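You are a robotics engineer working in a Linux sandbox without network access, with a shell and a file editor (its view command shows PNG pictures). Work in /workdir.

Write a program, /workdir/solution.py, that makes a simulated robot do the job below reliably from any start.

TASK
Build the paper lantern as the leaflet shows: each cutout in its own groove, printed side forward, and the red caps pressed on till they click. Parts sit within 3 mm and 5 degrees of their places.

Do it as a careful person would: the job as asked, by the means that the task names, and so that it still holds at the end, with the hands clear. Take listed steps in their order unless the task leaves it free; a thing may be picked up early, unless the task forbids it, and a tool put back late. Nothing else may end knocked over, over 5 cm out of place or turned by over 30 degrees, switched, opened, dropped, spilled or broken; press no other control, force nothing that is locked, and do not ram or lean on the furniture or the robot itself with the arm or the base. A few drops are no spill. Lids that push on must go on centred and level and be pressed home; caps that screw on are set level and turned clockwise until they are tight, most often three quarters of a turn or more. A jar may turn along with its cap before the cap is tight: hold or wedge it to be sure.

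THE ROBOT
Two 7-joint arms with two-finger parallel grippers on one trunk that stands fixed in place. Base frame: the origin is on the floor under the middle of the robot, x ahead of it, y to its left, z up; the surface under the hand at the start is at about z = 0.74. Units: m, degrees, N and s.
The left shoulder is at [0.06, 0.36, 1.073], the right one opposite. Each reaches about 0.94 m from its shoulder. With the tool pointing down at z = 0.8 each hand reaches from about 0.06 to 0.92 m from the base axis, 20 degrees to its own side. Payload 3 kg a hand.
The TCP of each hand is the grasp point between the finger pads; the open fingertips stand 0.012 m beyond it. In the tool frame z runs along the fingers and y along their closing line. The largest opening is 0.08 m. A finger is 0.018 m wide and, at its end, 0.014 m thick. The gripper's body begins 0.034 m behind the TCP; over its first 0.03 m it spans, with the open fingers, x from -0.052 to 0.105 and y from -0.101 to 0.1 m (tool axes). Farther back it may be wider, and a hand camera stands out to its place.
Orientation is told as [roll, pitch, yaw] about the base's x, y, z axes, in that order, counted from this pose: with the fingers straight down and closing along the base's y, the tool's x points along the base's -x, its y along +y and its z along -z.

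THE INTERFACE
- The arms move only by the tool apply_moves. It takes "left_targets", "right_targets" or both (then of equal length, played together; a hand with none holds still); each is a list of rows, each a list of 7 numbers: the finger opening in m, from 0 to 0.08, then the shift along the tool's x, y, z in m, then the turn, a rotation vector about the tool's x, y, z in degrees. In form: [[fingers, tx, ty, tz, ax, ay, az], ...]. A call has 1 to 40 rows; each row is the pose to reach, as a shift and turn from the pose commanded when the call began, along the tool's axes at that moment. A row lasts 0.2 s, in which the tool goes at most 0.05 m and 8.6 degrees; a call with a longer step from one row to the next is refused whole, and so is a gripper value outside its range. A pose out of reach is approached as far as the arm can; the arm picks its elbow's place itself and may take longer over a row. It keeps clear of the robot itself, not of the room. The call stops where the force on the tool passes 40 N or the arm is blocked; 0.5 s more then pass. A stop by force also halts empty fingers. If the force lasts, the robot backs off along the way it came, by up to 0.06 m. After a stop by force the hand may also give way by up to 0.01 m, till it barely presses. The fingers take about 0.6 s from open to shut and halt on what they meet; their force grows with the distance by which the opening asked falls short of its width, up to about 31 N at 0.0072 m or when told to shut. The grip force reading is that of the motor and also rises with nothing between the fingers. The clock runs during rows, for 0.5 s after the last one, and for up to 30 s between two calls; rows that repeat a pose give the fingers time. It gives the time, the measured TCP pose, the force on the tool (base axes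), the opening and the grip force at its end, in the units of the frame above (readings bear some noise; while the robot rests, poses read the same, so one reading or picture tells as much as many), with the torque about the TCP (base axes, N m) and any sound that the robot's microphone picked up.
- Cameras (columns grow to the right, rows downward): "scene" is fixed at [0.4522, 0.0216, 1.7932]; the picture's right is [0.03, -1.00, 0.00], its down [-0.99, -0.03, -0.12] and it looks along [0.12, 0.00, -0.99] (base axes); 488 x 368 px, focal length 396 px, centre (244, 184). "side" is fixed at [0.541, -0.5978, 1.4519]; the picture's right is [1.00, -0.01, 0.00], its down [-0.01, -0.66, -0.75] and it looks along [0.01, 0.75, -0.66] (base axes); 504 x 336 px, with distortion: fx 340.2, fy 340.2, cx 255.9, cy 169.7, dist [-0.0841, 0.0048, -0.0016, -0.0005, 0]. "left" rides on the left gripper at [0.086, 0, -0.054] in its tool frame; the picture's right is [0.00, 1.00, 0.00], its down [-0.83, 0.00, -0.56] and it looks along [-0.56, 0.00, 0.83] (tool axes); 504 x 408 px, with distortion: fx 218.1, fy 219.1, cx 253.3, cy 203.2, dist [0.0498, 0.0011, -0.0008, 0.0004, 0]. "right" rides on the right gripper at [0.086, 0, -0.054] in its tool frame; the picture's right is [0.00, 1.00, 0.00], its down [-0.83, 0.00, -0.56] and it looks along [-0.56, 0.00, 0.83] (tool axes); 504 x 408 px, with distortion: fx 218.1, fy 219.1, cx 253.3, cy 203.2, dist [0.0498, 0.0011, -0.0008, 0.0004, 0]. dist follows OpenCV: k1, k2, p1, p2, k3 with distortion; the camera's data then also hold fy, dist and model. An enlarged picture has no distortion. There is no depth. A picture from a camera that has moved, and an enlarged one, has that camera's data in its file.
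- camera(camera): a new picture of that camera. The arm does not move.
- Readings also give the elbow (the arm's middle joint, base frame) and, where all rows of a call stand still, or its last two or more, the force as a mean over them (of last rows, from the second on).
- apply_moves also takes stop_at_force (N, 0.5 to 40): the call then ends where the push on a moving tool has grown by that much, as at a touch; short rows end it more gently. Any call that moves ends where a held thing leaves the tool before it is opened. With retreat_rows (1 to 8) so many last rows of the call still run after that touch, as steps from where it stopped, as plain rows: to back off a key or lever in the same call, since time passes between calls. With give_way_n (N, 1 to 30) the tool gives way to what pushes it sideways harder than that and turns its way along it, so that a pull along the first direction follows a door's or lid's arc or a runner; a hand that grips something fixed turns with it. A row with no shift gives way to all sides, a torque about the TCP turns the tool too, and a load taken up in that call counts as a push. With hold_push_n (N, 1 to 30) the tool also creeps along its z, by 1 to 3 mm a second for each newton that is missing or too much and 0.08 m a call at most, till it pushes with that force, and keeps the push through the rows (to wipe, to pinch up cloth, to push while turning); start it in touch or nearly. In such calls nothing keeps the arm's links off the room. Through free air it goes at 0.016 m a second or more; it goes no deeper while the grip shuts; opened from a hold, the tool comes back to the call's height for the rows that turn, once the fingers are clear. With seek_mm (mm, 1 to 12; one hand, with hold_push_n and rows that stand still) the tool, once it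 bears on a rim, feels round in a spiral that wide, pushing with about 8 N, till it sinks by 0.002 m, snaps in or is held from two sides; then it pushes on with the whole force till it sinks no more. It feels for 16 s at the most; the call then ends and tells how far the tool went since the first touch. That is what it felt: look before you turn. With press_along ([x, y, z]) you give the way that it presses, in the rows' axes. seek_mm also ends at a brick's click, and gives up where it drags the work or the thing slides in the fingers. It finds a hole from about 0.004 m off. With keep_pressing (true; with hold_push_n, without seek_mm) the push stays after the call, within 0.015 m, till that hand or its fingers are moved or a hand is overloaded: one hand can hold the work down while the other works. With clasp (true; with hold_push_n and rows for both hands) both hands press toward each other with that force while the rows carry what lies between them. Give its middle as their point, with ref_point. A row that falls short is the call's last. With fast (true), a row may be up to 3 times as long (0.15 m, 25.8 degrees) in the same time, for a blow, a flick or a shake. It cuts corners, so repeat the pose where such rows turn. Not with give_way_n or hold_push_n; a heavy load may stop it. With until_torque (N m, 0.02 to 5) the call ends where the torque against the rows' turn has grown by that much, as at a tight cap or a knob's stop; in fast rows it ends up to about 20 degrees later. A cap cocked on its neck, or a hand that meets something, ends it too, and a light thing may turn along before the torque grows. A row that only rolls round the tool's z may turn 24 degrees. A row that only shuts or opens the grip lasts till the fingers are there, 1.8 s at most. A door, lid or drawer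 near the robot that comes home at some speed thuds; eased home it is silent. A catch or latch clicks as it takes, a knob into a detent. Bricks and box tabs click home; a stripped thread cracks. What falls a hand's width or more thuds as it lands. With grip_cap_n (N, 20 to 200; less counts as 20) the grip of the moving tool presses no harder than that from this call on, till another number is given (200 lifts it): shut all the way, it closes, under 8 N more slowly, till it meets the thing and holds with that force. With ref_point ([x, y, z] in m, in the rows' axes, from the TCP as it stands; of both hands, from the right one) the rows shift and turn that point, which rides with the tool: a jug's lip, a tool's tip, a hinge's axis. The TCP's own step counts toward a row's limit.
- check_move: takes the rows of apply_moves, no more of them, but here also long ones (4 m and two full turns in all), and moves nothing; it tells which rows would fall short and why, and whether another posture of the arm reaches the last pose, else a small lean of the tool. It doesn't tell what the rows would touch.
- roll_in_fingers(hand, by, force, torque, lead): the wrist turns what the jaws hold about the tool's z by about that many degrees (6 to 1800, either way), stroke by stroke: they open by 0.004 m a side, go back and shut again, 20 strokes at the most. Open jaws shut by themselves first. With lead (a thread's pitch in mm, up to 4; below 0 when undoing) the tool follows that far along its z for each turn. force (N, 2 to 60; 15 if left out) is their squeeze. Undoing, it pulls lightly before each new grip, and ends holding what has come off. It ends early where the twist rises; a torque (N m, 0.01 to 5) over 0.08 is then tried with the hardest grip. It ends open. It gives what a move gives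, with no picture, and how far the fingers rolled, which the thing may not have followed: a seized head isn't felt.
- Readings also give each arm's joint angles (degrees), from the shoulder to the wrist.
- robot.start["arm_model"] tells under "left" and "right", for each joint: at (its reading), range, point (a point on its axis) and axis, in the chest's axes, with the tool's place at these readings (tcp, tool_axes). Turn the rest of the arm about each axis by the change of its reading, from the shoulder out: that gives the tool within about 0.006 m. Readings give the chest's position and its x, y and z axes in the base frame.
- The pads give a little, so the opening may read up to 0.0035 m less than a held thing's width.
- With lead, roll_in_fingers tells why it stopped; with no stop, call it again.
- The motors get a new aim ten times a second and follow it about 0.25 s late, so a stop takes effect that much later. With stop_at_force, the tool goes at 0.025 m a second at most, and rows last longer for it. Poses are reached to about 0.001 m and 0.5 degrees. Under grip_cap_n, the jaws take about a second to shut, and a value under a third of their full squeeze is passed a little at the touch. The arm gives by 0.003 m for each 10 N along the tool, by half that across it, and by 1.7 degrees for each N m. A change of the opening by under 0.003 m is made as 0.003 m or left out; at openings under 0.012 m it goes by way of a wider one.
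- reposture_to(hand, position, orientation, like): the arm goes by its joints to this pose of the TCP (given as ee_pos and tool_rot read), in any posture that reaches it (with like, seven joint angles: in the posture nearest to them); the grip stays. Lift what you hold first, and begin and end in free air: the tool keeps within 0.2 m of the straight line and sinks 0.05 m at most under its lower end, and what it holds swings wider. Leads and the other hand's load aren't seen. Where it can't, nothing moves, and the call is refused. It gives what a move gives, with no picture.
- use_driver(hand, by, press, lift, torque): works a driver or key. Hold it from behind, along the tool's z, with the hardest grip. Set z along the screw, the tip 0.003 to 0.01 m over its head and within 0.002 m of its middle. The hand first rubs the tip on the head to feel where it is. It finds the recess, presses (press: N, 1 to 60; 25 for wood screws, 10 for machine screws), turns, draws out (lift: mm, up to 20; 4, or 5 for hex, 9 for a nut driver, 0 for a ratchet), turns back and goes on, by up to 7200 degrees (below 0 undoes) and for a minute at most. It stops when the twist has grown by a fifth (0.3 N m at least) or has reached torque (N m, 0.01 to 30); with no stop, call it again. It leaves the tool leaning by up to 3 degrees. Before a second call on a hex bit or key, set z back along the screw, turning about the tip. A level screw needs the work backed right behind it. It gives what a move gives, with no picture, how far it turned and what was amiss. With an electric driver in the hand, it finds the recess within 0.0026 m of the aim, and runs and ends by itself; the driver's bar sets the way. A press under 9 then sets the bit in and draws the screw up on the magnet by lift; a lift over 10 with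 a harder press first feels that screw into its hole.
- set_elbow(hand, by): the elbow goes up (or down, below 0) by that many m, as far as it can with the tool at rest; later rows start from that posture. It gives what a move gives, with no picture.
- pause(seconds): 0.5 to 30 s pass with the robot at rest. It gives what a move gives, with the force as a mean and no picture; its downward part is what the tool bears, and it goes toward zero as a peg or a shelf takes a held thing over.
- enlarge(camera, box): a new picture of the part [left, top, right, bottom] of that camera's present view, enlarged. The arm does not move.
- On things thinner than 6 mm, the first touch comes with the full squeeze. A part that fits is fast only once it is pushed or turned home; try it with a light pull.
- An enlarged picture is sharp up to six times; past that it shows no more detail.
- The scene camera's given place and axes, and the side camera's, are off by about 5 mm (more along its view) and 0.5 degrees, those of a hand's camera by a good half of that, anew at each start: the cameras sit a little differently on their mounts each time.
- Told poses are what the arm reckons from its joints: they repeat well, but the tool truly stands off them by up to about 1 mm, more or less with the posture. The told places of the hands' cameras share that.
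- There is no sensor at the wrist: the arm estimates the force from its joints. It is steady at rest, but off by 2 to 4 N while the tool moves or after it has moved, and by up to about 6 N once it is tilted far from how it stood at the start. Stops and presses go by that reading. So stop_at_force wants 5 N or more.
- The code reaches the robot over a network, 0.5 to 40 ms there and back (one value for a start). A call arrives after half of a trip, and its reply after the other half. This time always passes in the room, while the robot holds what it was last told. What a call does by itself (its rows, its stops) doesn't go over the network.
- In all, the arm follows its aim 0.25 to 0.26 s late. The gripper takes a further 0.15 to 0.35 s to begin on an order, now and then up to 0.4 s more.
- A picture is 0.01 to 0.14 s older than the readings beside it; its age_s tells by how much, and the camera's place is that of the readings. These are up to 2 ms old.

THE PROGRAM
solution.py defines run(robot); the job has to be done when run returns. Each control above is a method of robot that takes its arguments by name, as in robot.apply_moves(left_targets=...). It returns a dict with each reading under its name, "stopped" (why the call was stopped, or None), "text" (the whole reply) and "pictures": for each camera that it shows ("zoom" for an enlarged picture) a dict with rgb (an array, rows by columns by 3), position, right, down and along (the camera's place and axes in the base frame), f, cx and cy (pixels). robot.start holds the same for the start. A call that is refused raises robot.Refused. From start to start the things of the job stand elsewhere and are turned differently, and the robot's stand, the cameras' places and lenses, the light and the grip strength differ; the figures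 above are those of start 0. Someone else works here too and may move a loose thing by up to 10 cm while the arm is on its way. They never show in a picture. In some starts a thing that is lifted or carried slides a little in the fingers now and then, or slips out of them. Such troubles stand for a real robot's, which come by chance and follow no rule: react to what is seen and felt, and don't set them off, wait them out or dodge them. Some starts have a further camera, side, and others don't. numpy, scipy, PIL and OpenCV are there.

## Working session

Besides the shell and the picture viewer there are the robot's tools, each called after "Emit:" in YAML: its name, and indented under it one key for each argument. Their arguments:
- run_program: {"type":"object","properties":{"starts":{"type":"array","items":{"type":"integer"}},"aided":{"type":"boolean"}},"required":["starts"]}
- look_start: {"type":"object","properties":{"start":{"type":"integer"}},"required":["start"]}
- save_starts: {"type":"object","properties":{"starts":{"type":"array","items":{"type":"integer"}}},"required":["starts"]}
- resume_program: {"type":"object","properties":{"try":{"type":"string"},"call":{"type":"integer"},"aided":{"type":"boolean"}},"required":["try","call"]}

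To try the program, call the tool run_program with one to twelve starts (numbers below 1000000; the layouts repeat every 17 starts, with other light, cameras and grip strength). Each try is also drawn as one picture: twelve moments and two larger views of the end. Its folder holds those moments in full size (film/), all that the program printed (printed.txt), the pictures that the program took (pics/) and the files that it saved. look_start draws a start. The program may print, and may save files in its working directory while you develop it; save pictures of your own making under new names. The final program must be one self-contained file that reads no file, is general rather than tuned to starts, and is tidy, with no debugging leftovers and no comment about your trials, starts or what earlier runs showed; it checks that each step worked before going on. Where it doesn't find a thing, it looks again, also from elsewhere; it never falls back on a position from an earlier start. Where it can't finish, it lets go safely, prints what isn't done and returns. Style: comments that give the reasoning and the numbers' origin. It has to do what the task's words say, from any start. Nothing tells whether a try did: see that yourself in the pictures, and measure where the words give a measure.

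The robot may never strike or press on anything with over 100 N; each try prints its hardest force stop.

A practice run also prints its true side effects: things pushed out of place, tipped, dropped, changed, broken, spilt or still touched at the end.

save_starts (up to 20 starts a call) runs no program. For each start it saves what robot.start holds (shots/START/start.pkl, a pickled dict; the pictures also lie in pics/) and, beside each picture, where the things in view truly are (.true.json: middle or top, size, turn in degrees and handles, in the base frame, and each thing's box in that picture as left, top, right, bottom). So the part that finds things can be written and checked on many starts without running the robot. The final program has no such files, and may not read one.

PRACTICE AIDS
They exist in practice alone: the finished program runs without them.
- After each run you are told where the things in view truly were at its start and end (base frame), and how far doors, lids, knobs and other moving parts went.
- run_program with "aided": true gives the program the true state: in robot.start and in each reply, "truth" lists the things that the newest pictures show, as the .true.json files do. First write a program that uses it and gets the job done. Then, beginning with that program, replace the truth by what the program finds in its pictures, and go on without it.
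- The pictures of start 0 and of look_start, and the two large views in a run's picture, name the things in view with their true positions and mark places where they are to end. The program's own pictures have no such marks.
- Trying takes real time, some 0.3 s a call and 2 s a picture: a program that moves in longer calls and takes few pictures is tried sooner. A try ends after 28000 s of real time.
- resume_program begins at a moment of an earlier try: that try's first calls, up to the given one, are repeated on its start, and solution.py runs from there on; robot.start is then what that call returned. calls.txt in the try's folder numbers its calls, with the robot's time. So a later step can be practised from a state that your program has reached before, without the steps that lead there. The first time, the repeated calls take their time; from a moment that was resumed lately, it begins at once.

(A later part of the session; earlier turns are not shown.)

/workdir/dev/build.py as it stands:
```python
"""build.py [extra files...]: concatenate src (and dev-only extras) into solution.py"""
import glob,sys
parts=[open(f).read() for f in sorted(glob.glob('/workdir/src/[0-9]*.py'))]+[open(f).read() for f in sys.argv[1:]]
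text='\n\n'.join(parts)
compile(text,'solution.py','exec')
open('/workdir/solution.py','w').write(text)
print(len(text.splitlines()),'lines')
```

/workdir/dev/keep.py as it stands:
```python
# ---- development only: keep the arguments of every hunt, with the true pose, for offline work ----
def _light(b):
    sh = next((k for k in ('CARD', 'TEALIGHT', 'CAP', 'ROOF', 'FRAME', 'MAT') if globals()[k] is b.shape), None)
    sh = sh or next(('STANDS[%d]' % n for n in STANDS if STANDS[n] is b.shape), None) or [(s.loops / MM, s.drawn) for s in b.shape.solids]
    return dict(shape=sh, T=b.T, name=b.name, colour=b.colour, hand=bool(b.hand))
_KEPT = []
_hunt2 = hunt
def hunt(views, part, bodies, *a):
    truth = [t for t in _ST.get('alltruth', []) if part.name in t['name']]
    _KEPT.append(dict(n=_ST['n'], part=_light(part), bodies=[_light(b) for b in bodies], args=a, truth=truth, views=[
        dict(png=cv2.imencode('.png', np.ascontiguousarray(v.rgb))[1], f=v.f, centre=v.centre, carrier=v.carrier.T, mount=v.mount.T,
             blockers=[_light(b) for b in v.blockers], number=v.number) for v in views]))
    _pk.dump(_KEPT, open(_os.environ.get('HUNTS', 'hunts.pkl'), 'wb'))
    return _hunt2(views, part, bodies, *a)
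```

View /workdir/v/o/353.jpg

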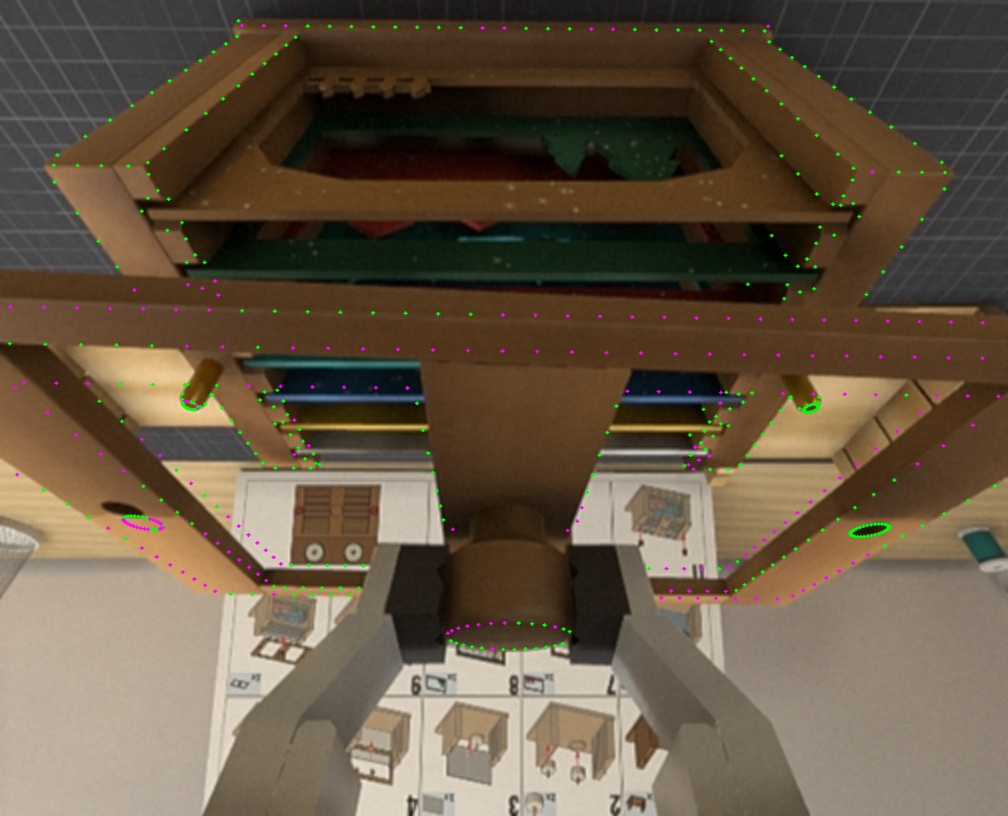

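```bash
cd /workdir; grep -n -E "^3(3|4|5)[0-9] " runs/046_start178/log.txt | cut -c1-230 | tail -50
```

```text
577:332 606.6     apply r 2 [14.0 2.0 2.0 -0.7]  -> [375.4 349.4 936.8] F [0.9 -0.3 -0.9] w 14.5 g 0 
578:334 607.7     apply r 2 [14.0 0.0 -0.0 -37.0]  -> [375.4 349.1 958.7] F [0.6 -1.1 -1.1] w 14.5 g 0 right hand out of reach, approached as far as the arm can: row 2 (row 2: the arm would meet the other arm
579:335 611.3     repos r 1 [0.0 0.0 0.0 0.0] {'hand': 'right', 'position': [0.3498, -0.41, 1.103], 'orientation': [0.0, 0.0, 0.0], 'like': [0.0, -50.0, 0.0, 155.0, 0.0, 75.0, 0.0]} -> [349.4 -410.0 1103.1] F [1.4 -1.4 0.7] w 14.5
580:336 613.8     apply l 10 [42.0 -38.4 8.4 315.8]  -> [387.3 418.4 937.2] F [2.2 0.3 -4.3] w 42.1 g 0 
581:338 617.5     apply l 15 [42.0 -64.6 -52.8 0.1]  -> [389.7 335.4 937.4] F [0.6 2.0 -1.0] w 42.1 g 0 
582:339 617.5   hunt [333, 337, 339] roof [423 376 727]177 [273 399 701]160 [466 360 855]136 cpu 4.8
583:339 617.5   fit [333, 337, 339] roof 0.65/1285 moved [1.7 0.5 -3.5][-1.9 -1.8 0.4] at [423.6 374.4 745.5] -10.5 tilt 179.2
584:339 617.5   fit [333, 337, 339] roof 0.84/1284 moved [3.0 0.6 -3.5][-2.0 -2.6 0.2] at [424.8 374.1 745.5] -10.3 tilt 179.8
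585:339 617.5   fit [333, 337, 339] roof 0.81/1557 moved [2.4 -0.8 3.1][-1.8 2.3 -0.3] at [424.6 374.2 738.1] -10.4 tilt 0.3
586:339 617.5   fit [333, 337, 339] roof 0.86/1560 moved [2.5 -0.9 3.4][-2.0 2.7 -0.2] at [424.7 374.0 738.4] -10.3 tilt 0.1
587:339 617.5   fit [333, 337, 339] roof 0.66/1256 moved [-1.4 -1.0 -4.4][-0.5 -0.2 -0.2] at [424.7 374.1 745.3] 169.7 tilt 178.5
588:339 617.5   fit [333, 337, 339] roof 0.84/1284 moved [-1.5 -0.9 -4.7][0.7 -1.2 -0.2] at [424.8 374.1 745.5] 169.7 tilt 179.8
589:339 617.5   fit [333, 337, 339] roof 0.86/1560 moved [-0.0 -0.0 -0.0][0.0 -0.0 0.0] at [424.7 374.0 738.4] 169.7 tilt 0.1
590:339 617.5   fit [333, 337, 339] roof 0.86/1560 moved [-0.0 -0.0 -0.0][-0.0 -0.0 0.0] at [424.7 374.0 738.4] 169.7 tilt 0.1
591:339 617.5   fit [333, 337, 339] roof 0.84/1284 moved [-0.1 0.1 -0.1][0.1 -0.0 -0.0] at [424.8 374.1 745.5] 169.7 tilt 179.8
592:339 617.5   fit [333, 337, 339] roof 0.84/1284 moved [-0.1 0.1 -0.1][0.1 -0.0 -0.0] at [424.8 374.1 745.5] 169.7 tilt 179.8
593:339 617.5   fit [333, 337, 339] roof 0.66/1256 moved [-1.4 -1.0 -4.4][-0.5 -0.2 -0.2] at [424.7 374.1 745.3] 169.7 tilt 178.5
594:339 617.5   fit [333, 337, 339] roof 0.84/1284 moved [-1.5 -0.9 -4.7][0.7 -1.2 -0.2] at [424.8 374.1 745.5] 169.7 tilt 179.8
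595:339 617.5 plan roof right grasp [0.0 0.0 23.0] lean 16 width 26 odd False tool tilt 16 cpu 0.2
596:339 617.5 take 
597:340 626.1     apply l 2 [42.0 -0.0 0.0 -37.3]  -> [390.2 335.1 974.6] F [1.8 0.5 -1.2] w 42.1 g 0 
598:341 628.2     repos l 1 [0.0 0.0 0.0 0.0] {'hand': 'left', 'position': [0.3498, 0.41, 1.253], 'orientation': [0.0, 0.0, 0.0], 'like': [0.0, -50.0, 0.0, 155.0, 0.0, 75.0, 0.0]} -> [349.3 410.5 1253.0] F [1.0 1.7 -2.4] w 42.1 g 
599:342 632.7     apply r 20 [42.0 -71.6 774.7 175.6]  -> [421.1 363.8 927.6] F [0.9 -1.4 1.0] w 42.3 g 0 
600:343 633.6     apply r 2 [42.0 0.0 -1.2 2.2]  -> [422.4 365.3 925.0] F [0.9 -2.0 0.5] w 42.3 g 0 
601:344 633.6   fit [344] roof 0.88/450 moved [-0.1 -0.8 -2.2][0.3 -0.1 0.1] at [424.8 374.3 737.9] 169.9 tilt 0.4
602:345 639.7     apply r 6 [42.0 34.8 0.4 121.7] {'stop_at_force': 8.0} -> [422.4 365.8 798.3] F [1.6 -1.2 2.0] w 42.3 g 0 
603:346 639.7   fit [346] roof 0.75/390 moved [0.2 0.3 0.3][-0.0 0.2 -0.1] at [424.6 374.5 738.3] 169.8 tilt 0.3
604:346 639.7   fit [344, 346] roof 0.82/840 moved [-0.0 -0.0 -0.0][0.0 -0.0 0.0] at [424.7 374.5 738.3] 169.8 tilt 0.3
605:346 639.7 close_on 
606:347 640.7     apply r 1 [42.0 -0.1 0.2 12.3]  -> [423.2 369.4 787.4] F [1.0 -0.8 0.4] w 42.3 g 0 
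607:348 642.6     apply r 3 [42.0 0.2 0.2 25.2] {'stop_at_force': 8.0} -> [423.7 375.7 762.7] F [1.6 -0.8 0.4] w 42.3 g 0 
608:349 644.3     apply r 1 [0.0 0.0 0.0 0.0]  -> [423.8 375.7 762.7] F [1.4 -1.0 0.7] w 24.6 g 39 
609:350 646.2     apply r 7 [0.0 -46.2 0.1 -165.8]  -> [424.3 374.7 934.4] F [1.2 -0.4 -0.2] w 24.6 g 39 
610:350 646.2 set_in right 
611:351 649.9     apply r 16 [0.0 209.7 -230.2 -58.7]  -> [613.1 121.2 933.3] F [0.4 1.4 -0.5] w 24.6 g 39 
612:351 649.9       off seat [-1.3 0.4 44.6][0.1 0.3 0.2]
613:353 649.9   fit [352, 353] frame 0.87/456 moved [-0.5 -0.1 0.3][0.1 0.1 0.1] at [613.8 118.6 747.7] -89.8 tilt 0.1
614:353 649.9   fit [353] roof 0.50/315 moved [0.0 0.5 0.0][0.4 0.2 0.4] at [0.0 0.5 3.3] 0.4 tilt 179.6
615:353 649.9   fit [353] roof 0.46/314 moved [0.5 -0.0 0.0][-0.1 0.1 0.2] at [-3.0 0.4 4.8] 0.7 tilt 177.6
616:353 649.9 TROUBLE the roof can't be made out in the fingers
617:353 649.9 standing_place False cpu 0.1
618:353 649.9 set_down right 
619:354 654.4     apply r 16 [0.0 179.7 256.2 -51.7]  -> [424.3 375.2 934.8] F [2.8 -1.6 -1.0] w 24.6 g 39 
620:355 661.0     apply r 4 [0.0 40.4 -0.0 146.8] {'stop_at_force': 8.0} -> [423.8 375.4 782.9] F [0.4 -0.5 0.0] w 24.6 g 39 
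621:356 662.9     apply r 5 [0.0 5.9 -0.1 22.6] {'stop_at_force': 8.0} -> [424.0 377.2 764.6] F [1.3 -1.4 1.6] w 24.6 g 39 stopped in row 5 (right hand): touch
622:357 663.8     apply r 1 [37.6 0.0 0.0 0.0]  -> [423.8 376.1 764.7] F [1.9 -0.8 1.0] w 37.5 g 0 
623:358 665.1     apply r 4 [37.6 0.0 0.0 -40.0]  -> [421.7 365.1 802.9] F [1.5 -0.7 -0.7] w 37.5 g 0 
624:358 665.1 TROUBLE the roof had to be set down to be taken anew
625:358 665.1 find_again roof 
626:359 667.1     apply r 7 [37.6 -46.5 0.3 -165.7]  -> [421.5 365.2 975.0] F [1.5 -1.5 0.5] w 37.5 g 0 
```

```bash
cd /workdir; python dev/build.py dev/hook.py dev/keep.py; wc -l solution.py; df -h /workdir | tail -1
```

```text
2451 lines
2451 solution.py
/dev/vda        252G   19G   63G  23% /
```

Emit:
run_program:
  starts: [183,184,185,186,187,188,189,190,191,192,193,194]

```text
start 183: the program ran to its end; ended at 522 s after 348 calls; force stops 0; side effects: none; picture: runs/047_start183/film.png
truly, at the start (base frame, m): lantern frame middle [0.596, 0.118, 0.815], turned 167.0 degrees; gate cutout middle [0.785, -0.15, 0.806], turned -90.0 degrees; fir cutout middle [0.745, 0.29, 0.806], turned -90.0 degrees; village cutout middle [0.825, -0.15, 0.806], turned -90.0 degrees; forest cutout middle [0.825, 0.29, 0.806], turned -90.0 degrees; mountain cutout middle [0.745, -0.15, 0.806], turned -90.0 degrees; star cutout middle [0.787, 0.29, 0.806], turned -90.0 degrees; diffuser sheet middle [0.865, 0.29, 0.806], turned -90.0 degrees; roof frame middle [0.563, 0.349, 0.762], turned 136.0 degrees; battery tealight middle [0.515, -0.152, 0.759], turned -104.0 degrees; battery tealight middle [0.611, -0.268, 0.767], turned -17.0 degrees; pin cap middle [0.609, -0.07, 0.758], turned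 -9.0 degrees; pin cap middle [0.796, -0.294, 0.758], turned 148.0 degrees; card stand middle [0.805, 0.29, 0.764], turned -90.0 degrees; project board middle [0.74, 0.07, 0.744], turned -90.0 degrees; card stand middle [0.785, -0.15, 0.764], turned -90.0 degrees
truly, at the end (base frame, m): lantern frame middle [0.596, 0.118, 0.815], turned 167.0 degrees; gate cutout middle [0.613, 0.19, 0.814], turned 167.0 degrees; fir cutout middle [0.61, 0.175, 0.814], turned 167.0 degrees; village cutout middle [0.605, 0.161, 0.814], turned 167.0 degrees; forest cutout middle [0.603, 0.146, 0.814], turned 167.0 degrees; mountain cutout middle [0.599, 0.132, 0.814], turned 167.0 degrees; star cutout middle [0.595, 0.117, 0.814], turned 167.0 degrees; diffuser sheet middle [0.592, 0.103, 0.814], turned 167.0 degrees; roof frame middle [0.603, 0.146, 0.882], turned -13.0 degrees; battery tealight middle [0.542, 0.07, 0.781], turned -107.0 degrees; battery tealight middle [0.624, 0.05, 0.781], turned -58.0 degrees; pin cap middle [0.683, 0.128, 0.883], turned 7.0 degrees; pin cap middle [0.522, 0.165, 0.883], turned -164.0 degrees; napkin middle [0.443, -0.669, 0.761], its own corners [[0.453, -0.625, 0.74], [0.496, -0.715, 0.747], [0.377, -0.782, 0.74], [0.33, -0.616, 0.74]], 35% lying open
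A setback: the tealight slipped out of the fingers.
A setback: the fir caught 82 mm short of its seat.
A setback: the fir caught 82 mm short of its seat.
The lantern is built.

start 184: the program ran to its end; ended at 505 s after 325 calls; force stops 0; side effects: none; picture: runs/047_start184/film.png
truly, at the start (base frame, m): lantern frame middle [0.642, 0.068, 0.815], turned -89.0 degrees; gate cutout middle [0.737, -0.151, 0.806], turned -89.0 degrees; fir cutout middle [0.692, 0.288, 0.806], turned -89.0 degrees; village cutout middle [0.777, -0.151, 0.806], turned -89.0 degrees; forest cutout middle [0.772, 0.289, 0.806], turned -89.0 degrees; mountain cutout middle [0.697, -0.152, 0.806], turned -89.0 degrees; star cutout middle [0.734, 0.289, 0.806], turned -89.0 degrees; diffuser sheet middle [0.812, 0.289, 0.806], turned -89.0 degrees; roof frame middle [0.519, 0.303, 0.762], turned -175.0 degrees; battery tealight middle [0.559, -0.086, 0.767], turned -83.0 degrees; battery tealight middle [0.454, -0.172, 0.759], turned 151.0 degrees; pin cap middle [0.536, -0.171, 0.758], turned -111.0 degrees; pin cap middle [0.692, -0.301, 0.758], turned -95.0 degrees; card stand middle [0.737, -0.151, 0.764], turned -89.0 degrees; card stand middle [0.752, 0.289, 0.764], turned -89.0 degrees; project board middle [0.69, 0.068, 0.744], turned -89.0 degrees
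truly, at the end (base frame, m): lantern frame middle [0.642, 0.068, 0.815], turned -89.0 degrees; gate cutout middle [0.568, 0.067, 0.814], turned -90.0 degrees; fir cutout middle [0.583, 0.067, 0.814], turned -89.0 degrees; village cutout middle [0.598, 0.067, 0.814], turned -89.0 degrees; forest cutout middle [0.613, 0.067, 0.814], turned -89.0 degrees; mountain cutout middle [0.628, 0.068, 0.814], turned -89.0 degrees; star cutout middle [0.643, 0.067, 0.814], turned -89.0 degrees; diffuser sheet middle [0.658, 0.068, 0.814], turned -90.0 degrees; roof frame middle [0.613, 0.067, 0.882], turned 91.0 degrees; battery tealight middle [0.701, 0.111, 0.781], turned -82.0 degrees; battery tealight middle [0.702, 0.027, 0.781], turned 172.0 degrees; pin cap middle [0.614, -0.016, 0.883], turned -101.0 degrees; pin cap middle [0.612, 0.15, 0.883], turned -57.0 degrees
The lantern is built.

start 185: the program ran to its end; ended at 521 s after 342 calls; force stops 0; side effects: none; picture: runs/047_start185/film.png
truly, at the start (base frame, m): lantern frame middle [0.642, 0.12, 0.815], turned -90.0 degrees; gate cutout middle [0.735, -0.1, 0.806], turned -90.0 degrees; fir cutout middle [0.695, 0.34, 0.806], turned -90.0 degrees; village cutout middle [0.775, -0.1, 0.806], turned -90.0 degrees; forest cutout middle [0.775, 0.34, 0.806], turned -90.0 degrees; mountain cutout middle [0.695, -0.1, 0.806], turned -90.0 degrees; star cutout middle [0.737, 0.34, 0.806], turned -90.0 degrees; diffuser sheet middle [0.815, 0.34, 0.806], turned -90.0 degrees; roof frame middle [0.546, 0.39, 0.763], turned -116.0 degrees; battery tealight middle [0.607, -0.09, 0.767], turned -102.0 degrees; battery tealight middle [0.515, -0.167, 0.764], turned 28.0 degrees;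 pin cap middle [0.517, -0.098, 0.75], turned 105.0 degrees; pin cap middle [0.727, -0.213, 0.758], turned 143.0 degrees; card stand middle [0.755, 0.34, 0.764], turned -90.0 degrees; card stand middle [0.735, -0.1, 0.764], turned -90.0 degrees; project board middle [0.69, 0.12, 0.744], turned -90.0 degrees
truly, at the end (base frame, m): lantern frame middle [0.642, 0.12, 0.815], turned -90.0 degrees; gate cutout middle [0.568, 0.12, 0.814], turned -90.0 degrees; fir cutout middle [0.583, 0.12, 0.814], turned -90.0 degrees; village cutout middle [0.598, 0.12, 0.814], turned -90.0 degrees; forest cutout middle [0.613, 0.12, 0.814], turned -90.0 degrees; mountain cutout middle [0.628, 0.12, 0.814], turned -90.0 degrees; star cutout middle [0.644, 0.12, 0.814], turned -90.0 degrees; diffuser sheet middle [0.659, 0.121, 0.814], turned -90.0 degrees; roof frame middle [0.614, 0.12, 0.882], turned -90.0 degrees; battery tealight middle [0.702, 0.078, 0.781], turned 148.0 degrees; battery tealight middle [0.702, 0.161, 0.781], turned 78.0 degrees; pin cap middle [0.613, 0.203, 0.883], turned 135.0 degrees; pin cap middle [0.613, 0.037, 0.883], turned 162.0 degrees; napkin middle [0.393, -0.619, 0.761], its own corners [[0.403, -0.575, 0.74], [0.446, -0.665, 0.747], [0.327, -0.732, 0.74], [0.28, -0.566, 0.74]], 35% lying open
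A setback: the forest caught 80 mm short of its seat.
The lantern is built.

start 186: the program ran to its end; ended at 542 s after 341 calls; force stops 0; side effects: none; picture: runs/047_start186/film.png
truly, at the start (base frame, m): lantern frame middle [0.579, 0.107, 0.815], turned -86.0 degrees; gate cutout middle [0.735, -0.1, 0.806], turned -90.0 degrees; fir cutout middle [0.695, 0.34, 0.806], turned -90.0 degrees; village cutout middle [0.775, -0.1, 0.806], turned -90.0 degrees; forest cutout middle [0.775, 0.34, 0.806], turned -90.0 degrees; mountain cutout middle [0.695, -0.1, 0.806], turned -90.0 degrees; star cutout middle [0.737, 0.34, 0.806], turned -90.0 degrees; diffuser sheet middle [0.815, 0.34, 0.806], turned -90.0 degrees; roof frame middle [0.547, 0.341, 0.763], turned 118.0 degrees; battery tealight middle [0.534, -0.08, 0.767], turned -97.0 degrees; battery tealight middle [0.467, -0.205, 0.759], turned -82.0 degrees; pin cap middle [0.548, -0.034, 0.758], turned 32.0 degrees; pin cap middle [0.652, -0.233, 0.758], turned -149.0 degrees; card stand middle [0.755, 0.34, 0.764], turned -90.0 degrees; project board middle [0.69, 0.12, 0.744], turned -90.0 degrees; card stand middle [0.735, -0.1, 0.764], turned -90.0 degrees
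truly, at the end (base frame, m): lantern frame middle [0.579, 0.108, 0.815], turned -86.0 degrees; gate cutout middle [0.506, 0.103, 0.814], turned -86.0 degrees; fir cutout middle [0.52, 0.104, 0.814], turned -86.0 degrees; village cutout middle [0.536, 0.105, 0.814], turned -86.0 degrees; forest cutout middle [0.55, 0.106, 0.814], turned -86.0 degrees; mountain cutout middle [0.565, 0.107, 0.814], turned -86.0 degrees; star cutout middle [0.58, 0.107, 0.814], turned -86.0 degrees; diffuser sheet middle [0.596, 0.108, 0.814], turned -86.0 degrees; roof frame middle [0.55, 0.105, 0.882], turned 94.0 degrees; battery tealight middle [0.635, 0.153, 0.781], turned 127.0 degrees; battery tealight middle [0.641, 0.07, 0.781], turned -58.0 degrees; pin cap middle [0.556, 0.023, 0.883], turned 17.0 degrees; pin cap middle [0.544, 0.188, 0.883], turned -112.0 degrees; napkin middle [0.393, -0.619, 0.761], its own corners [[0.404, -0.574, 0.74], [0.447, -0.665, 0.747], [0.327, -0.732, 0.74], [0.28, -0.566, 0.74]], 35% lying open
A setback: the gate slipped out of the fingers.
The lantern is built.

start 187: the program ran to its end; ended at 511 s after 343 calls; force stops 0; side effects: none; picture: runs/047_start187/film.png
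truly, at the start (base frame, m): lantern frame middle [0.642, 0.12, 0.815], turned -90.0 degrees; gate cutout middle [0.735, -0.1, 0.806], turned -90.0 degrees; fir cutout middle [0.695, 0.34, 0.806], turned -90.0 degrees; village cutout middle [0.775, -0.1, 0.806], turned -90.0 degrees; forest cutout middle [0.775, 0.34, 0.806], turned -90.0 degrees; mountain cutout middle [0.695, -0.1, 0.806], turned -90.0 degrees; star cutout middle [0.737, 0.34, 0.806], turned -90.0 degrees; diffuser sheet middle [0.815, 0.34, 0.806], turned -90.0 degrees; roof frame middle [0.534, 0.344, 0.763], turned 159.0 degrees; battery tealight middle [0.537, -0.193, 0.767], turned -117.0 degrees; battery tealight middle [0.6, -0.16, 0.767], turned 60.0 degrees; pin cap middle [0.549, -0.063, 0.758], turned -24.0 degrees; pin cap middle [0.699, -0.225, 0.758], turned 92.0 degrees; card stand middle [0.735, -0.1, 0.764], turned -90.0 degrees; project board middle [0.69, 0.12, 0.744], turned -90.0 degrees; card stand middle [0.755, 0.34, 0.764], turned -90.0 degrees
truly, at the end (base frame, m): lantern frame middle [0.642, 0.12, 0.815], turned -90.0 degrees; gate cutout middle [0.568, 0.12, 0.814], turned -90.0 degrees; fir cutout middle [0.583, 0.12, 0.814], turned -90.0 degrees; village cutout middle [0.598, 0.12, 0.814], turned -90.0 degrees; forest cutout middle [0.613, 0.119, 0.814], turned -90.0 degrees; mountain cutout middle [0.628, 0.12, 0.814], turned -90.0 degrees; star cutout middle [0.643, 0.12, 0.814], turned -90.0 degrees; diffuser sheet middle [0.658, 0.121, 0.814], turned -90.0 degrees; roof frame middle [0.613, 0.119, 0.882], turned -90.0 degrees; battery tealight middle [0.702, 0.162, 0.781], turned -97.0 degrees; battery tealight middle [0.702, 0.078, 0.781], turned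 0.0 degrees; pin cap middle [0.613, 0.203, 0.883], turned -14.0 degrees; pin cap middle [0.613, 0.037, 0.883], turned 109.0 degrees; napkin middle [0.393, -0.619, 0.761], its own corners [[0.403, -0.575, 0.74], [0.446, -0.665, 0.747], [0.327, -0.732, 0.74], [0.28, -0.566, 0.74]], 35% lying open
The lantern is built.

start 188: the program ran to its end; ended at 488 s after 319 calls; force stops 0; side effects: none; picture: runs/047_start188/film.png
truly, at the start (base frame, m): lantern frame middle [0.595, 0.012, 0.815], turned -17.0 degrees; gate cutout middle [0.73, -0.2, 0.806], turned -90.0 degrees; fir cutout middle [0.691, 0.24, 0.806], turned -90.0 degrees; village cutout middle [0.77, -0.2, 0.806], turned -90.0 degrees; forest cutout middle [0.771, 0.24, 0.806], turned -90.0 degrees; mountain cutout middle [0.69, -0.2, 0.806], turned -90.0 degrees; star cutout middle [0.733, 0.24, 0.806], turned -90.0 degrees; diffuser sheet middle [0.811, 0.239, 0.806], turned -90.0 degrees; roof frame middle [0.543, 0.32, 0.763], turned -88.0 degrees; battery tealight middle [0.532, -0.236, 0.767], turned -143.0 degrees; battery tealight middle [0.527, -0.322, 0.767], turned 3.0 degrees; pin cap middle [0.6, -0.265, 0.758], turned -164.0 degrees; pin cap middle [0.648, -0.261, 0.758], turned -103.0 degrees; card stand middle [0.73, -0.2, 0.764], turned -90.0 degrees; project board middle [0.685, 0.02, 0.744], turned -90.0 degrees; card stand middle [0.751, 0.24, 0.764], turned -90.0 degrees
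truly, at the end (base frame, m): lantern frame middle [0.595, 0.012, 0.815], turned -17.0 degrees; gate cutout middle [0.573, -0.059, 0.814], turned -17.0 degrees; fir cutout middle [0.578, -0.044, 0.814], turned -17.0 degrees; village cutout middle [0.583, -0.03, 0.814], turned -17.0 degrees; forest cutout middle [0.587, -0.016, 0.814], turned -17.0 degrees; mountain cutout middle [0.592, -0.001, 0.814], turned -17.0 degrees; star cutout middle [0.596, 0.013, 0.814], turned -17.0 degrees; diffuser sheet middle [0.6, 0.027, 0.814], turned -17.0 degrees; roof frame middle [0.587, -0.015, 0.882], turned 163.0 degrees; battery tealight middle [0.653, 0.057, 0.781], turned -100.0 degrees; battery tealight middle [0.573, 0.082, 0.781], turned 56.0 degrees; pin cap middle [0.507, 0.009, 0.883], turned -127.0 degrees; pin cap middle [0.666, -0.04, 0.883], turned -46.0 degrees
The lantern is built.

start 189: the program ran to its end; ended at 612 s after 373 calls; force stops 0; side effects: none; picture: runs/047_start189/film.png
truly, at the start (base frame, m): lantern frame middle [0.543, 0.064, 0.815], turned 92.0 degrees; gate cutout middle [0.735, -0.2, 0.806], turned -90.0 degrees; fir cutout middle [0.695, 0.24, 0.806], turned -90.0 degrees; village cutout middle [0.775, -0.2, 0.806], turned -90.0 degrees; forest cutout middle [0.775, 0.24, 0.806], turned -90.0 degrees; mountain cutout middle [0.695, -0.2, 0.806], turned -90.0 degrees; star cutout middle [0.737, 0.24, 0.806], turned -90.0 degrees; diffuser sheet middle [0.815, 0.24, 0.806], turned -90.0 degrees; roof frame middle [0.532, 0.287, 0.763], turned -3.0 degrees; battery tealight middle [0.41, -0.123, 0.759], turned -51.0 degrees; battery tealight middle [0.395, -0.23, 0.759], turned 116.0 degrees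; pin cap middle [0.578, -0.151, 0.758], turned 81.0 degrees; pin cap middle [0.659, -0.327, 0.758], turned -2.0 degrees; card stand middle [0.735, -0.2, 0.764], turned -90.0 degrees; project board middle [0.69, 0.02, 0.744], turned -90.0 degrees; card stand middle [0.755, 0.24, 0.764], turned -90.0 degrees
truly, at the end (base frame, m): lantern frame middle [0.543, 0.064, 0.815], turned 92.0 degrees; gate cutout middle [0.617, 0.066, 0.814], turned 92.0 degrees; fir cutout middle [0.602, 0.066, 0.814], turned 91.0 degrees; village cutout middle [0.587, 0.065, 0.814], turned 92.0 degrees; forest cutout middle [0.572, 0.066, 0.814], turned 92.0 degrees; mountain cutout middle [0.557, 0.064, 0.814], turned 92.0 degrees; star cutout middle [0.542, 0.064, 0.814], turned 92.0 degrees; diffuser sheet middle [0.527, 0.064, 0.814], turned 92.0 degrees; roof frame middle [0.571, 0.065, 0.882], turned -88.0 degrees; battery tealight middle [0.486, 0.021, 0.781], turned -27.0 degrees; battery tealight middle [0.483, 0.103, 0.781], turned 128.0 degrees; pin cap middle [0.575, -0.018, 0.883], turned 70.0 degrees; pin cap middle [0.57, 0.148, 0.883], turned 110.0 degrees
A setback: the roof slipped out of the fingers.
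A setback: the fingers missed the cap.
The lantern is built.

start 190: the program ran to its end; ended at 522 s after 345 calls; force stops 0; side effects: none; picture: runs/047_start190/film.png
truly, at the start (base frame, m): lantern frame middle [0.594, 0.042, 0.815], turned -89.0 degrees; gate cutout middle [0.735, -0.2, 0.806], turned -90.0 degrees; fir cutout middle [0.695, 0.24, 0.806], turned -90.0 degrees; village cutout middle [0.775, -0.2, 0.806], turned -90.0 degrees; forest cutout middle [0.775, 0.24, 0.806], turned -90.0 degrees; mountain cutout middle [0.695, -0.2, 0.806], turned -90.0 degrees; star cutout middle [0.737, 0.24, 0.806], turned -90.0 degrees; diffuser sheet middle [0.815, 0.24, 0.806], turned -90.0 degrees; roof frame middle [0.537, 0.258, 0.763], turned 62.0 degrees; battery tealight middle [0.558, -0.145, 0.767], turned -134.0 degrees; battery tealight middle [0.539, -0.208, 0.767], turned 62.0 degrees; pin cap middle [0.61, -0.213, 0.758], turned 1.0 degrees; pin cap middle [0.653, -0.292, 0.758], turned -139.0 degrees; card stand middle [0.755, 0.24, 0.764], turned -90.0 degrees; card stand middle [0.735, -0.2, 0.764], turned -90.0 degrees; project board middle [0.69, 0.02, 0.744], turned -90.0 degrees
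truly, at the end (base frame, m): lantern frame middle [0.594, 0.043, 0.815], turned -89.0 degrees; gate cutout middle [0.52, 0.042, 0.814], turned -89.0 degrees; fir cutout middle [0.535, 0.041, 0.814], turned -89.0 degrees; village cutout middle [0.55, 0.043, 0.814], turned -89.0 degrees; forest cutout middle [0.565, 0.043, 0.814], turned -89.0 degrees; mountain cutout middle [0.58, 0.043, 0.814], turned -90.0 degrees; star cutout middle [0.595, 0.042, 0.814], turned -89.0 degrees; diffuser sheet middle [0.611, 0.043, 0.814], turned -89.0 degrees; roof frame middle [0.566, 0.043, 0.882], turned -89.0 degrees; battery tealight middle [0.654, 0.002, 0.781], turned -133.0 degrees; battery tealight middle [0.653, 0.085, 0.781], turned 82.0 degrees; pin cap middle [0.566, -0.041, 0.883], turned 20.0 degrees; pin cap middle [0.565, 0.125, 0.883], turned -106.0 degrees
A setback: the gate slipped out of the fingers.
The lantern is built.

start 191: the program ran to its end; ended at 502 s after 327 calls; force stops 0; side effects: none; picture: runs/047_start191/film.png
truly, at the start (base frame, m): lantern frame middle [0.677, 0.063, 0.815], turned -112.0 degrees; gate cutout middle [0.785, -0.15, 0.806], turned -90.0 degrees; fir cutout middle [0.745, 0.29, 0.806], turned -90.0 degrees; village cutout middle [0.825, -0.15, 0.806], turned -90.0 degrees; forest cutout middle [0.825, 0.29, 0.806], turned -90.0 degrees; mountain cutout middle [0.745, -0.15, 0.806], turned -90.0 degrees; star cutout middle [0.787, 0.29, 0.806], turned -90.0 degrees; diffuser sheet middle [0.865, 0.29, 0.806], turned -90.0 degrees; roof frame middle [0.606, 0.298, 0.763], turned -99.0 degrees; battery tealight middle [0.567, -0.146, 0.764], turned -126.0 degrees; battery tealight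 middle [0.649, -0.259, 0.767], turned 94.0 degrees; pin cap middle [0.595, -0.096, 0.758], turned -115.0 degrees; pin cap middle [0.867, -0.229, 0.758], turned -80.0 degrees; project board middle [0.74, 0.07, 0.744], turned -90.0 degrees; card stand middle [0.785, -0.15, 0.764], turned -90.0 degrees; card stand middle [0.805, 0.29, 0.764], turned -90.0 degrees
truly, at the end (base frame, m): lantern frame middle [0.677, 0.064, 0.815], turned -112.0 degrees; gate cutout middle [0.608, 0.09, 0.814], turned -112.0 degrees; fir cutout middle [0.623, 0.086, 0.814], turned -112.0 degrees; village cutout middle [0.636, 0.079, 0.814], turned -112.0 degrees; forest cutout middle [0.651, 0.075, 0.814], turned -112.0 degrees; mountain cutout middle [0.664, 0.069, 0.814], turned -112.0 degrees; star cutout middle [0.678, 0.062, 0.814], turned -112.0 degrees; diffuser sheet middle [0.692, 0.058, 0.814], turned -112.0 degrees; roof frame middle [0.65, 0.075, 0.882], turned -112.0 degrees; battery tealight middle [0.748, 0.079, 0.781], turned -98.0 degrees; battery tealight middle [0.717, 0.003, 0.781], turned 91.0 degrees; pin cap middle [0.619, -0.003, 0.883], turned -110.0 degrees; pin cap middle [0.681, 0.151, 0.883], turned -1.0 degrees; napkin middle [0.443, -0.669, 0.761], its own corners [[0.453, -0.625, 0.74], [0.496, -0.715, 0.747], [0.377, -0.782, 0.74], [0.33, -0.616, 0.74]], 35% lying open
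The lantern is built.

start 192: the program ran to its end; ended at 577 s after 352 calls; force stops 0; side effects: none; picture: runs/047_start192/film.png
truly, at the start (base frame, m): lantern frame middle [0.593, 0.017, 0.815], turned 162.0 degrees; gate cutout middle [0.735, -0.2, 0.806], turned -90.0 degrees; fir cutout middle [0.695, 0.24, 0.806], turned -90.0 degrees; village cutout middle [0.775, -0.2, 0.806], turned -90.0 degrees; forest cutout middle [0.775, 0.24, 0.806], turned -90.0 degrees; mountain cutout middle [0.695, -0.2, 0.806], turned -90.0 degrees; star cutout middle [0.737, 0.24, 0.806], turned -90.0 degrees; diffuser sheet middle [0.815, 0.24, 0.806], turned -90.0 degrees; roof frame middle [0.509, 0.23, 0.762], turned -17.0 degrees; battery tealight middle [0.52, -0.26, 0.765], turned 8.0 degrees; battery tealight middle [0.532, -0.144, 0.767], turned 101.0 degrees; pin cap middle [0.531, -0.308, 0.758], turned -2.0 degrees; pin cap middle [0.653, -0.158, 0.758], turned -112.0 degrees; project board middle [0.69, 0.02, 0.744], turned -90.0 degrees; card stand middle [0.735, -0.2, 0.764], turned -90.0 degrees; card stand middle [0.755, 0.24, 0.764], turned -90.0 degrees
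truly, at the end (base frame, m): lantern frame middle [0.594, 0.017, 0.815], turned 162.0 degrees; gate cutout middle [0.616, 0.088, 0.814], turned 161.0 degrees; fir cutout middle [0.612, 0.073, 0.814], turned 162.0 degrees; village cutout middle [0.608, 0.059, 0.814], turned 161.0 degrees; forest cutout middle [0.604, 0.044, 0.814], turned 162.0 degrees; mountain cutout middle [0.597, 0.031, 0.814], turned 162.0 degrees; star cutout middle [0.593, 0.016, 0.814], turned 162.0 degrees; diffuser sheet middle [0.589, 0.002, 0.814], turned 162.0 degrees; roof frame middle [0.603, 0.046, 0.882], turned -18.0 degrees; battery tealight middle [0.615, -0.052, 0.781], turned -121.0 degrees; battery tealight middle [0.535, -0.026, 0.781], turned 96.0 degrees; pin cap middle [0.682, 0.019, 0.883], turned 27.0 degrees; pin cap middle [0.524, 0.071, 0.883], turned -11.0 degrees
A setback: the diffuser slipped out of the fingers.
The lantern is built.

start 193: the program ran to its end; ended at 515 s after 323 calls; force stops 0; side effects: none; picture: runs/047_start193/film.png
truly, at the start (base frame, m): lantern frame middle [0.6, 0.103, 0.815], turned 12.0 degrees; gate cutout middle [0.785, -0.15, 0.806], turned -90.0 degrees; fir cutout middle [0.745, 0.29, 0.806], turned -90.0 degrees; village cutout middle [0.825, -0.15, 0.806], turned -90.0 degrees; forest cutout middle [0.825, 0.29, 0.806], turned -90.0 degrees; mountain cutout middle [0.745, -0.15, 0.806], turned -90.0 degrees; star cutout middle [0.787, 0.29, 0.806], turned -90.0 degrees; diffuser sheet middle [0.865, 0.29, 0.806], turned -90.0 degrees; roof frame middle [0.556, 0.315, 0.761], turned 9.0 degrees; battery tealight middle [0.493, -0.074, 0.759], turned -54.0 degrees; battery tealight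 middle [0.47, -0.147, 0.759], turned -172.0 degrees; pin cap middle [0.569, -0.068, 0.75], turned -47.0 degrees; pin cap middle [0.764, -0.273, 0.758], turned -31.0 degrees; card stand middle [0.785, -0.15, 0.764], turned -90.0 degrees
truly, at the end (base frame, m): lantern frame middle [0.6, 0.103, 0.815], turned 12.0 degrees; gate cutout middle [0.616, 0.031, 0.814], turned 12.0 degrees; fir cutout middle [0.612, 0.045, 0.814], turned 12.0 degrees; village cutout middle [0.61, 0.06, 0.814], turned 12.0 degrees; forest cutout middle [0.606, 0.075, 0.814], turned 12.0 degrees; mountain cutout middle [0.603, 0.089, 0.814], turned 12.0 degrees; star cutout middle [0.601, 0.104, 0.814], turned 12.0 degrees; diffuser sheet middle [0.597, 0.119, 0.814], turned 12.0 degrees; roof frame middle [0.606, 0.075, 0.882], turned 12.0 degrees; battery tealight middle [0.547, 0.153, 0.781], turned 8.0 degrees; battery tealight middle [0.628, 0.169, 0.781], turned -30.0 degrees; pin cap middle [0.525, 0.058, 0.883], turned -35.0 degrees; pin cap middle [0.687, 0.092, 0.883], turned 3.0 degrees; napkin middle [0.443, -0.669, 0.761], its own corners [[0.453, -0.625, 0.74], [0.496, -0.715, 0.747], [0.377, -0.782, 0.74], [0.33, -0.616, 0.74]], 35% lying open
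The lantern is built.

start 194: the program ran to its end; ended at 550 s after 347 calls; force stops 0; side effects: none; picture: runs/047_start194/film.png
truly, at the start (base frame, m): lantern frame middle [0.568, 0.041, 0.815], turned 13.0 degrees; gate cutout middle [0.735, -0.2, 0.806], turned -90.0 degrees; fir cutout middle [0.695, 0.24, 0.806], turned -90.0 degrees; village cutout middle [0.775, -0.2, 0.806], turned -90.0 degrees; forest cutout middle [0.775, 0.24, 0.806], turned -90.0 degrees; mountain cutout middle [0.695, -0.2, 0.806], turned -90.0 degrees; star cutout middle [0.737, 0.24, 0.806], turned -90.0 degrees; diffuser sheet middle [0.815, 0.24, 0.806], turned -90.0 degrees; roof frame middle [0.55, 0.32, 0.763], turned -34.0 degrees; battery tealight middle [0.596, -0.211, 0.767], turned 110.0 degrees; battery tealight middle [0.516, -0.196, 0.764], turned -102.0 degrees; pin cap middle [0.611, -0.317, 0.758], turned 144.0 degrees; pin cap middle [0.654, -0.26, 0.758], turned -129.0 degrees; card stand middle [0.735, -0.2, 0.764], turned -90.0 degrees; project board middle [0.69, 0.02, 0.744], turned -90.0 degrees; card stand middle [0.755, 0.24, 0.764], turned -90.0 degrees
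truly, at the end (base frame, m): lantern frame middle [0.568, 0.041, 0.815], turned 13.0 degrees; gate cutout middle [0.585, -0.031, 0.814], turned 12.0 degrees; fir cutout middle [0.58, -0.016, 0.814], turned 13.0 degrees; village cutout middle [0.578, -0.002, 0.814], turned 13.0 degrees; forest cutout middle [0.574, 0.013, 0.814], turned 13.0 degrees; mountain cutout middle [0.571, 0.027, 0.814], turned 13.0 degrees; star cutout middle [0.568, 0.042, 0.814], turned 13.0 degrees; diffuser sheet middle [0.565, 0.057, 0.814], turned 13.0 degrees; roof frame middle [0.574, 0.013, 0.882], turned 13.0 degrees; battery tealight middle [0.513, 0.09, 0.781], turned -168.0 degrees; battery tealight middle [0.595, 0.108, 0.781], turned 111.0 degrees; pin cap middle [0.655, 0.031, 0.883], turned -96.0 degrees; pin cap middle [0.493, -0.005, 0.883], turned -70.0 degrees
A setback: the fingers missed the cap.
The lantern is built.
```

```bash
cd /workdir; python dev/sumry.py 047 | cut -c1-200; for s in 183 185; do echo == $s; n=$(grep -n "caught" runs/047_start$s/log.txt | head -1 | cut -d: -f1); sed -n "$((n-16)),$((n+1))p" runs/047_start$s/log.txt | cut -c1-200; done
```

```text
== 047_start183
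 69 125.1  -> [622.6 52.2 879.0] F [0.6 -1.4 1.8] w 25.2 g 0 heard: thud | stopped in row 2 (right hand): the held thing left the tool
 70 126.2 TROUBLE the tealight slipped out of the fingers
231 359.8 TROUBLE the fir caught 82 mm short of its seat
348 522.5 end cpu 49
== 047_start184
325 505.1 end cpu 47
== 047_start185
184 290.7 TROUBLE the forest caught 80 mm short of its seat
188 292.8 show_card left
342 520.9 end cpu 52
== 047_start186
163 268.3  -> [775.2 355.1 937.5] F [0.1 -1.2 -0.5] w 22.3 g 0 left hand out of reach, approached as far as the arm can: row 1
237 373.7 TROUBLE the gate slipped out of the fingers
341 541.8 end cpu 66
== 047_start187
135 216.2 show_card left
150 244.8  -> [419.3 -199.6 1147.1] F [0.8 -0.1 1.2] w 79.9 g 0 right hand out of reach, approached as far as the arm can: row 1
343 511.2 end cpu 48
== 047_start188
319 488.1 end cpu 46
== 047_start189
268 435.7 TROUBLE the roof slipped out of the fingers
314 510.8 TROUBLE the fingers missed the cap
373 612.0 end cpu 75
== 047_start190
240 372.9 TROUBLE the gate slipped out of the fingers
345 522.3 end cpu 55
== 047_start191
327 502.4 end cpu 46
== 047_start192
110 194.7 TROUBLE the diffuser slipped out of the fingers
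178 314.1 show_card right
181 321.9  -> [420.2 199.8 1148.7] F [-0.4 -0.2 -0.2] w 79.4 g 0 left hand out of reach, approached as far as the arm can: row 1
352 576.6 end cpu 64
== 047_start193
323 515.2 end cpu 52
== 047_start194
311 485.2 TROUBLE the fingers missed the cap
347 549.7 end cpu 64
== 183
222 350.1     apply l 7 [0.0 -1.0 0.4 -159.0]  -> [745.3 304.4 1005.8] F [0.1 1.4 0.8] w 1.4 g 32 
222 350.1 set_in left 
223 353.8     apply l 15 [0.0 -132.6 -122.6 0.0]  -> [622.5 172.4 1007.5] F [1.7 2.5 2.4] w 1.4 g 34 
223 353.8       off seat [0.7 -0.8 152.2][-0.0 -0.1 -0.3]
225 353.8   fit [224, 225] frame 0.87/556 moved [-0.3 -0.1 0.0][0.1 0.1 -0.1] at [601.9 146.6 746.8] 167.1 tilt 0.2
225 353.8   fit [225] corners 1.00/6 moved [0.2 0.0 0.1][-0.0 0.0 0.0] at [-14.4 0.0 94.1] 180.0 tilt 0.3
226 356.7     apply l 4 [0.0 0.5 0.3 41.4] {'stop_at_force': 8.0} -> [622.4 171.1 965.5] F [0.8 0.7 2.4] w 1.4 g 32 
226 356.7       off seat [-0.0 1.0 110.3][-0.1 -0.3 -0.1]
228 356.7   fit [227, 228] frame 0.95/467 moved [-0.3 -0.2 0.2][-0.0 0.0 0.1] at [602.2 146.2 747.0] 167.1 tilt 0.2
228 356.7   fit [228] corners 1.00/6 moved [0.2 -0.0 0.1][0.0 0.0 -0.0] at [-14.5 -0.0 94.1] -180.0 tilt 0.3
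229 357.9     apply l 2 [0.0 0.3 -0.2 0.8]  -> [623.5 171.6 964.7] F [0.9 0.8 2.6] w 1.4 g 33 
229 357.9       off seat [-0.7 0.0 109.6][-0.1 -0.3 -0.2]
230 359.1     apply l 18 [0.0 0.7 0.1 86.3] {'stop_at_force': 8.0} -> [623.6 171.5 960.3] F [1.4 1.4 2.2] w 1.4 g 33 stopped in row 3 (left hand): touch
230 359.1       off seat [-1.0 0.1 105.2][-0.1 -0.2 -0.2]
231 359.8     apply l 1 [0.0 -0.0 -0.0 -5.7]  -> [623.6 171.5 965.6] F [1.2 0.3 3.4] w 1.4 g 33 
231 359.8       off seat [-0.8 0.1 110.5][-0.1 -0.3 -0.2]
231 359.8 TROUBLE the fir caught 82 mm short of its seat
231 359.8 set_in left 
== 185
175 281.9     apply l 7 [0.0 1.0 0.1 -158.1]  -> [775.2 356.0 1006.4] F [0.2 -0.7 -2.5] w 1.5 g 27 
175 281.9 set_in left 
176 284.3     apply l 9 [0.0 -218.9 -163.4 -1.1]  -> [612.8 136.8 1007.1] F [-0.1 -0.3 -0.4] w 1.5 g 27 
176 284.3       off seat [-0.9 -1.2 151.0][-0.2 -0.3 0.1]
178 284.3   fit [177, 178] frame 0.95/740 moved [0.1 0.0 -0.5][-0.0 0.1 0.1] at [614.2 119.5 747.6] -89.8 tilt 0.2
178 284.3   fit [178] corners 1.00/6 moved [0.1 0.0 0.1][0.0 0.1 0.0] at [-16.3 0.0 93.5] 180.0 tilt 0.4
179 287.2     apply l 4 [0.0 -1.1 1.2 40.6] {'stop_at_force': 8.0} -> [613.6 135.6 966.6] F [1.5 1.0 0.0] w 1.5 g 27 
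179 287.2       off seat [0.2 -0.3 111.0][-0.3 -0.3 0.0]
181 287.2   fit [180, 181] frame 0.94/641 moved [-0.1 0.0 0.0][0.0 0.0 -0.0] at [614.2 119.6 747.6] -89.9 tilt 0.2
181 287.2   fit [181] corners 1.00/6 moved [0.3 -0.0 0.1][-0.0 0.0 0.0] at [-16.5 -0.0 93.6] 180.0 tilt 0.4
182 288.6     apply l 2 [0.0 0.4 0.2 1.0]  -> [614.5 136.5 965.6] F [1.7 -0.4 -0.1] w 1.5 g 27 
182 288.6       off seat [-0.5 0.6 109.9][-0.3 -0.4 0.2]
183 289.9     apply l 18 [0.0 -0.1 0.3 86.0] {'stop_at_force': 8.0} -> [614.9 136.4 959.6] F [-0.1 -0.4 -1.5] w 1.5 g 27 stopped in row 4 (left hand): touch
183 289.9       off seat [-0.3 0.8 103.9][-0.4 -0.4 0.2]
184 290.7     apply l 1 [0.0 0.0 -0.0 -7.0]  -> [614.1 136.3 967.3] F [-0.3 -0.6 -2.9] w 1.5 g 27 
184 290.7       off seat [-0.3 0.2 111.6][-0.3 -0.4 0.2]
184 290.7 TROUBLE the forest caught 80 mm short of its seat
184 290.7 set_in left 
```

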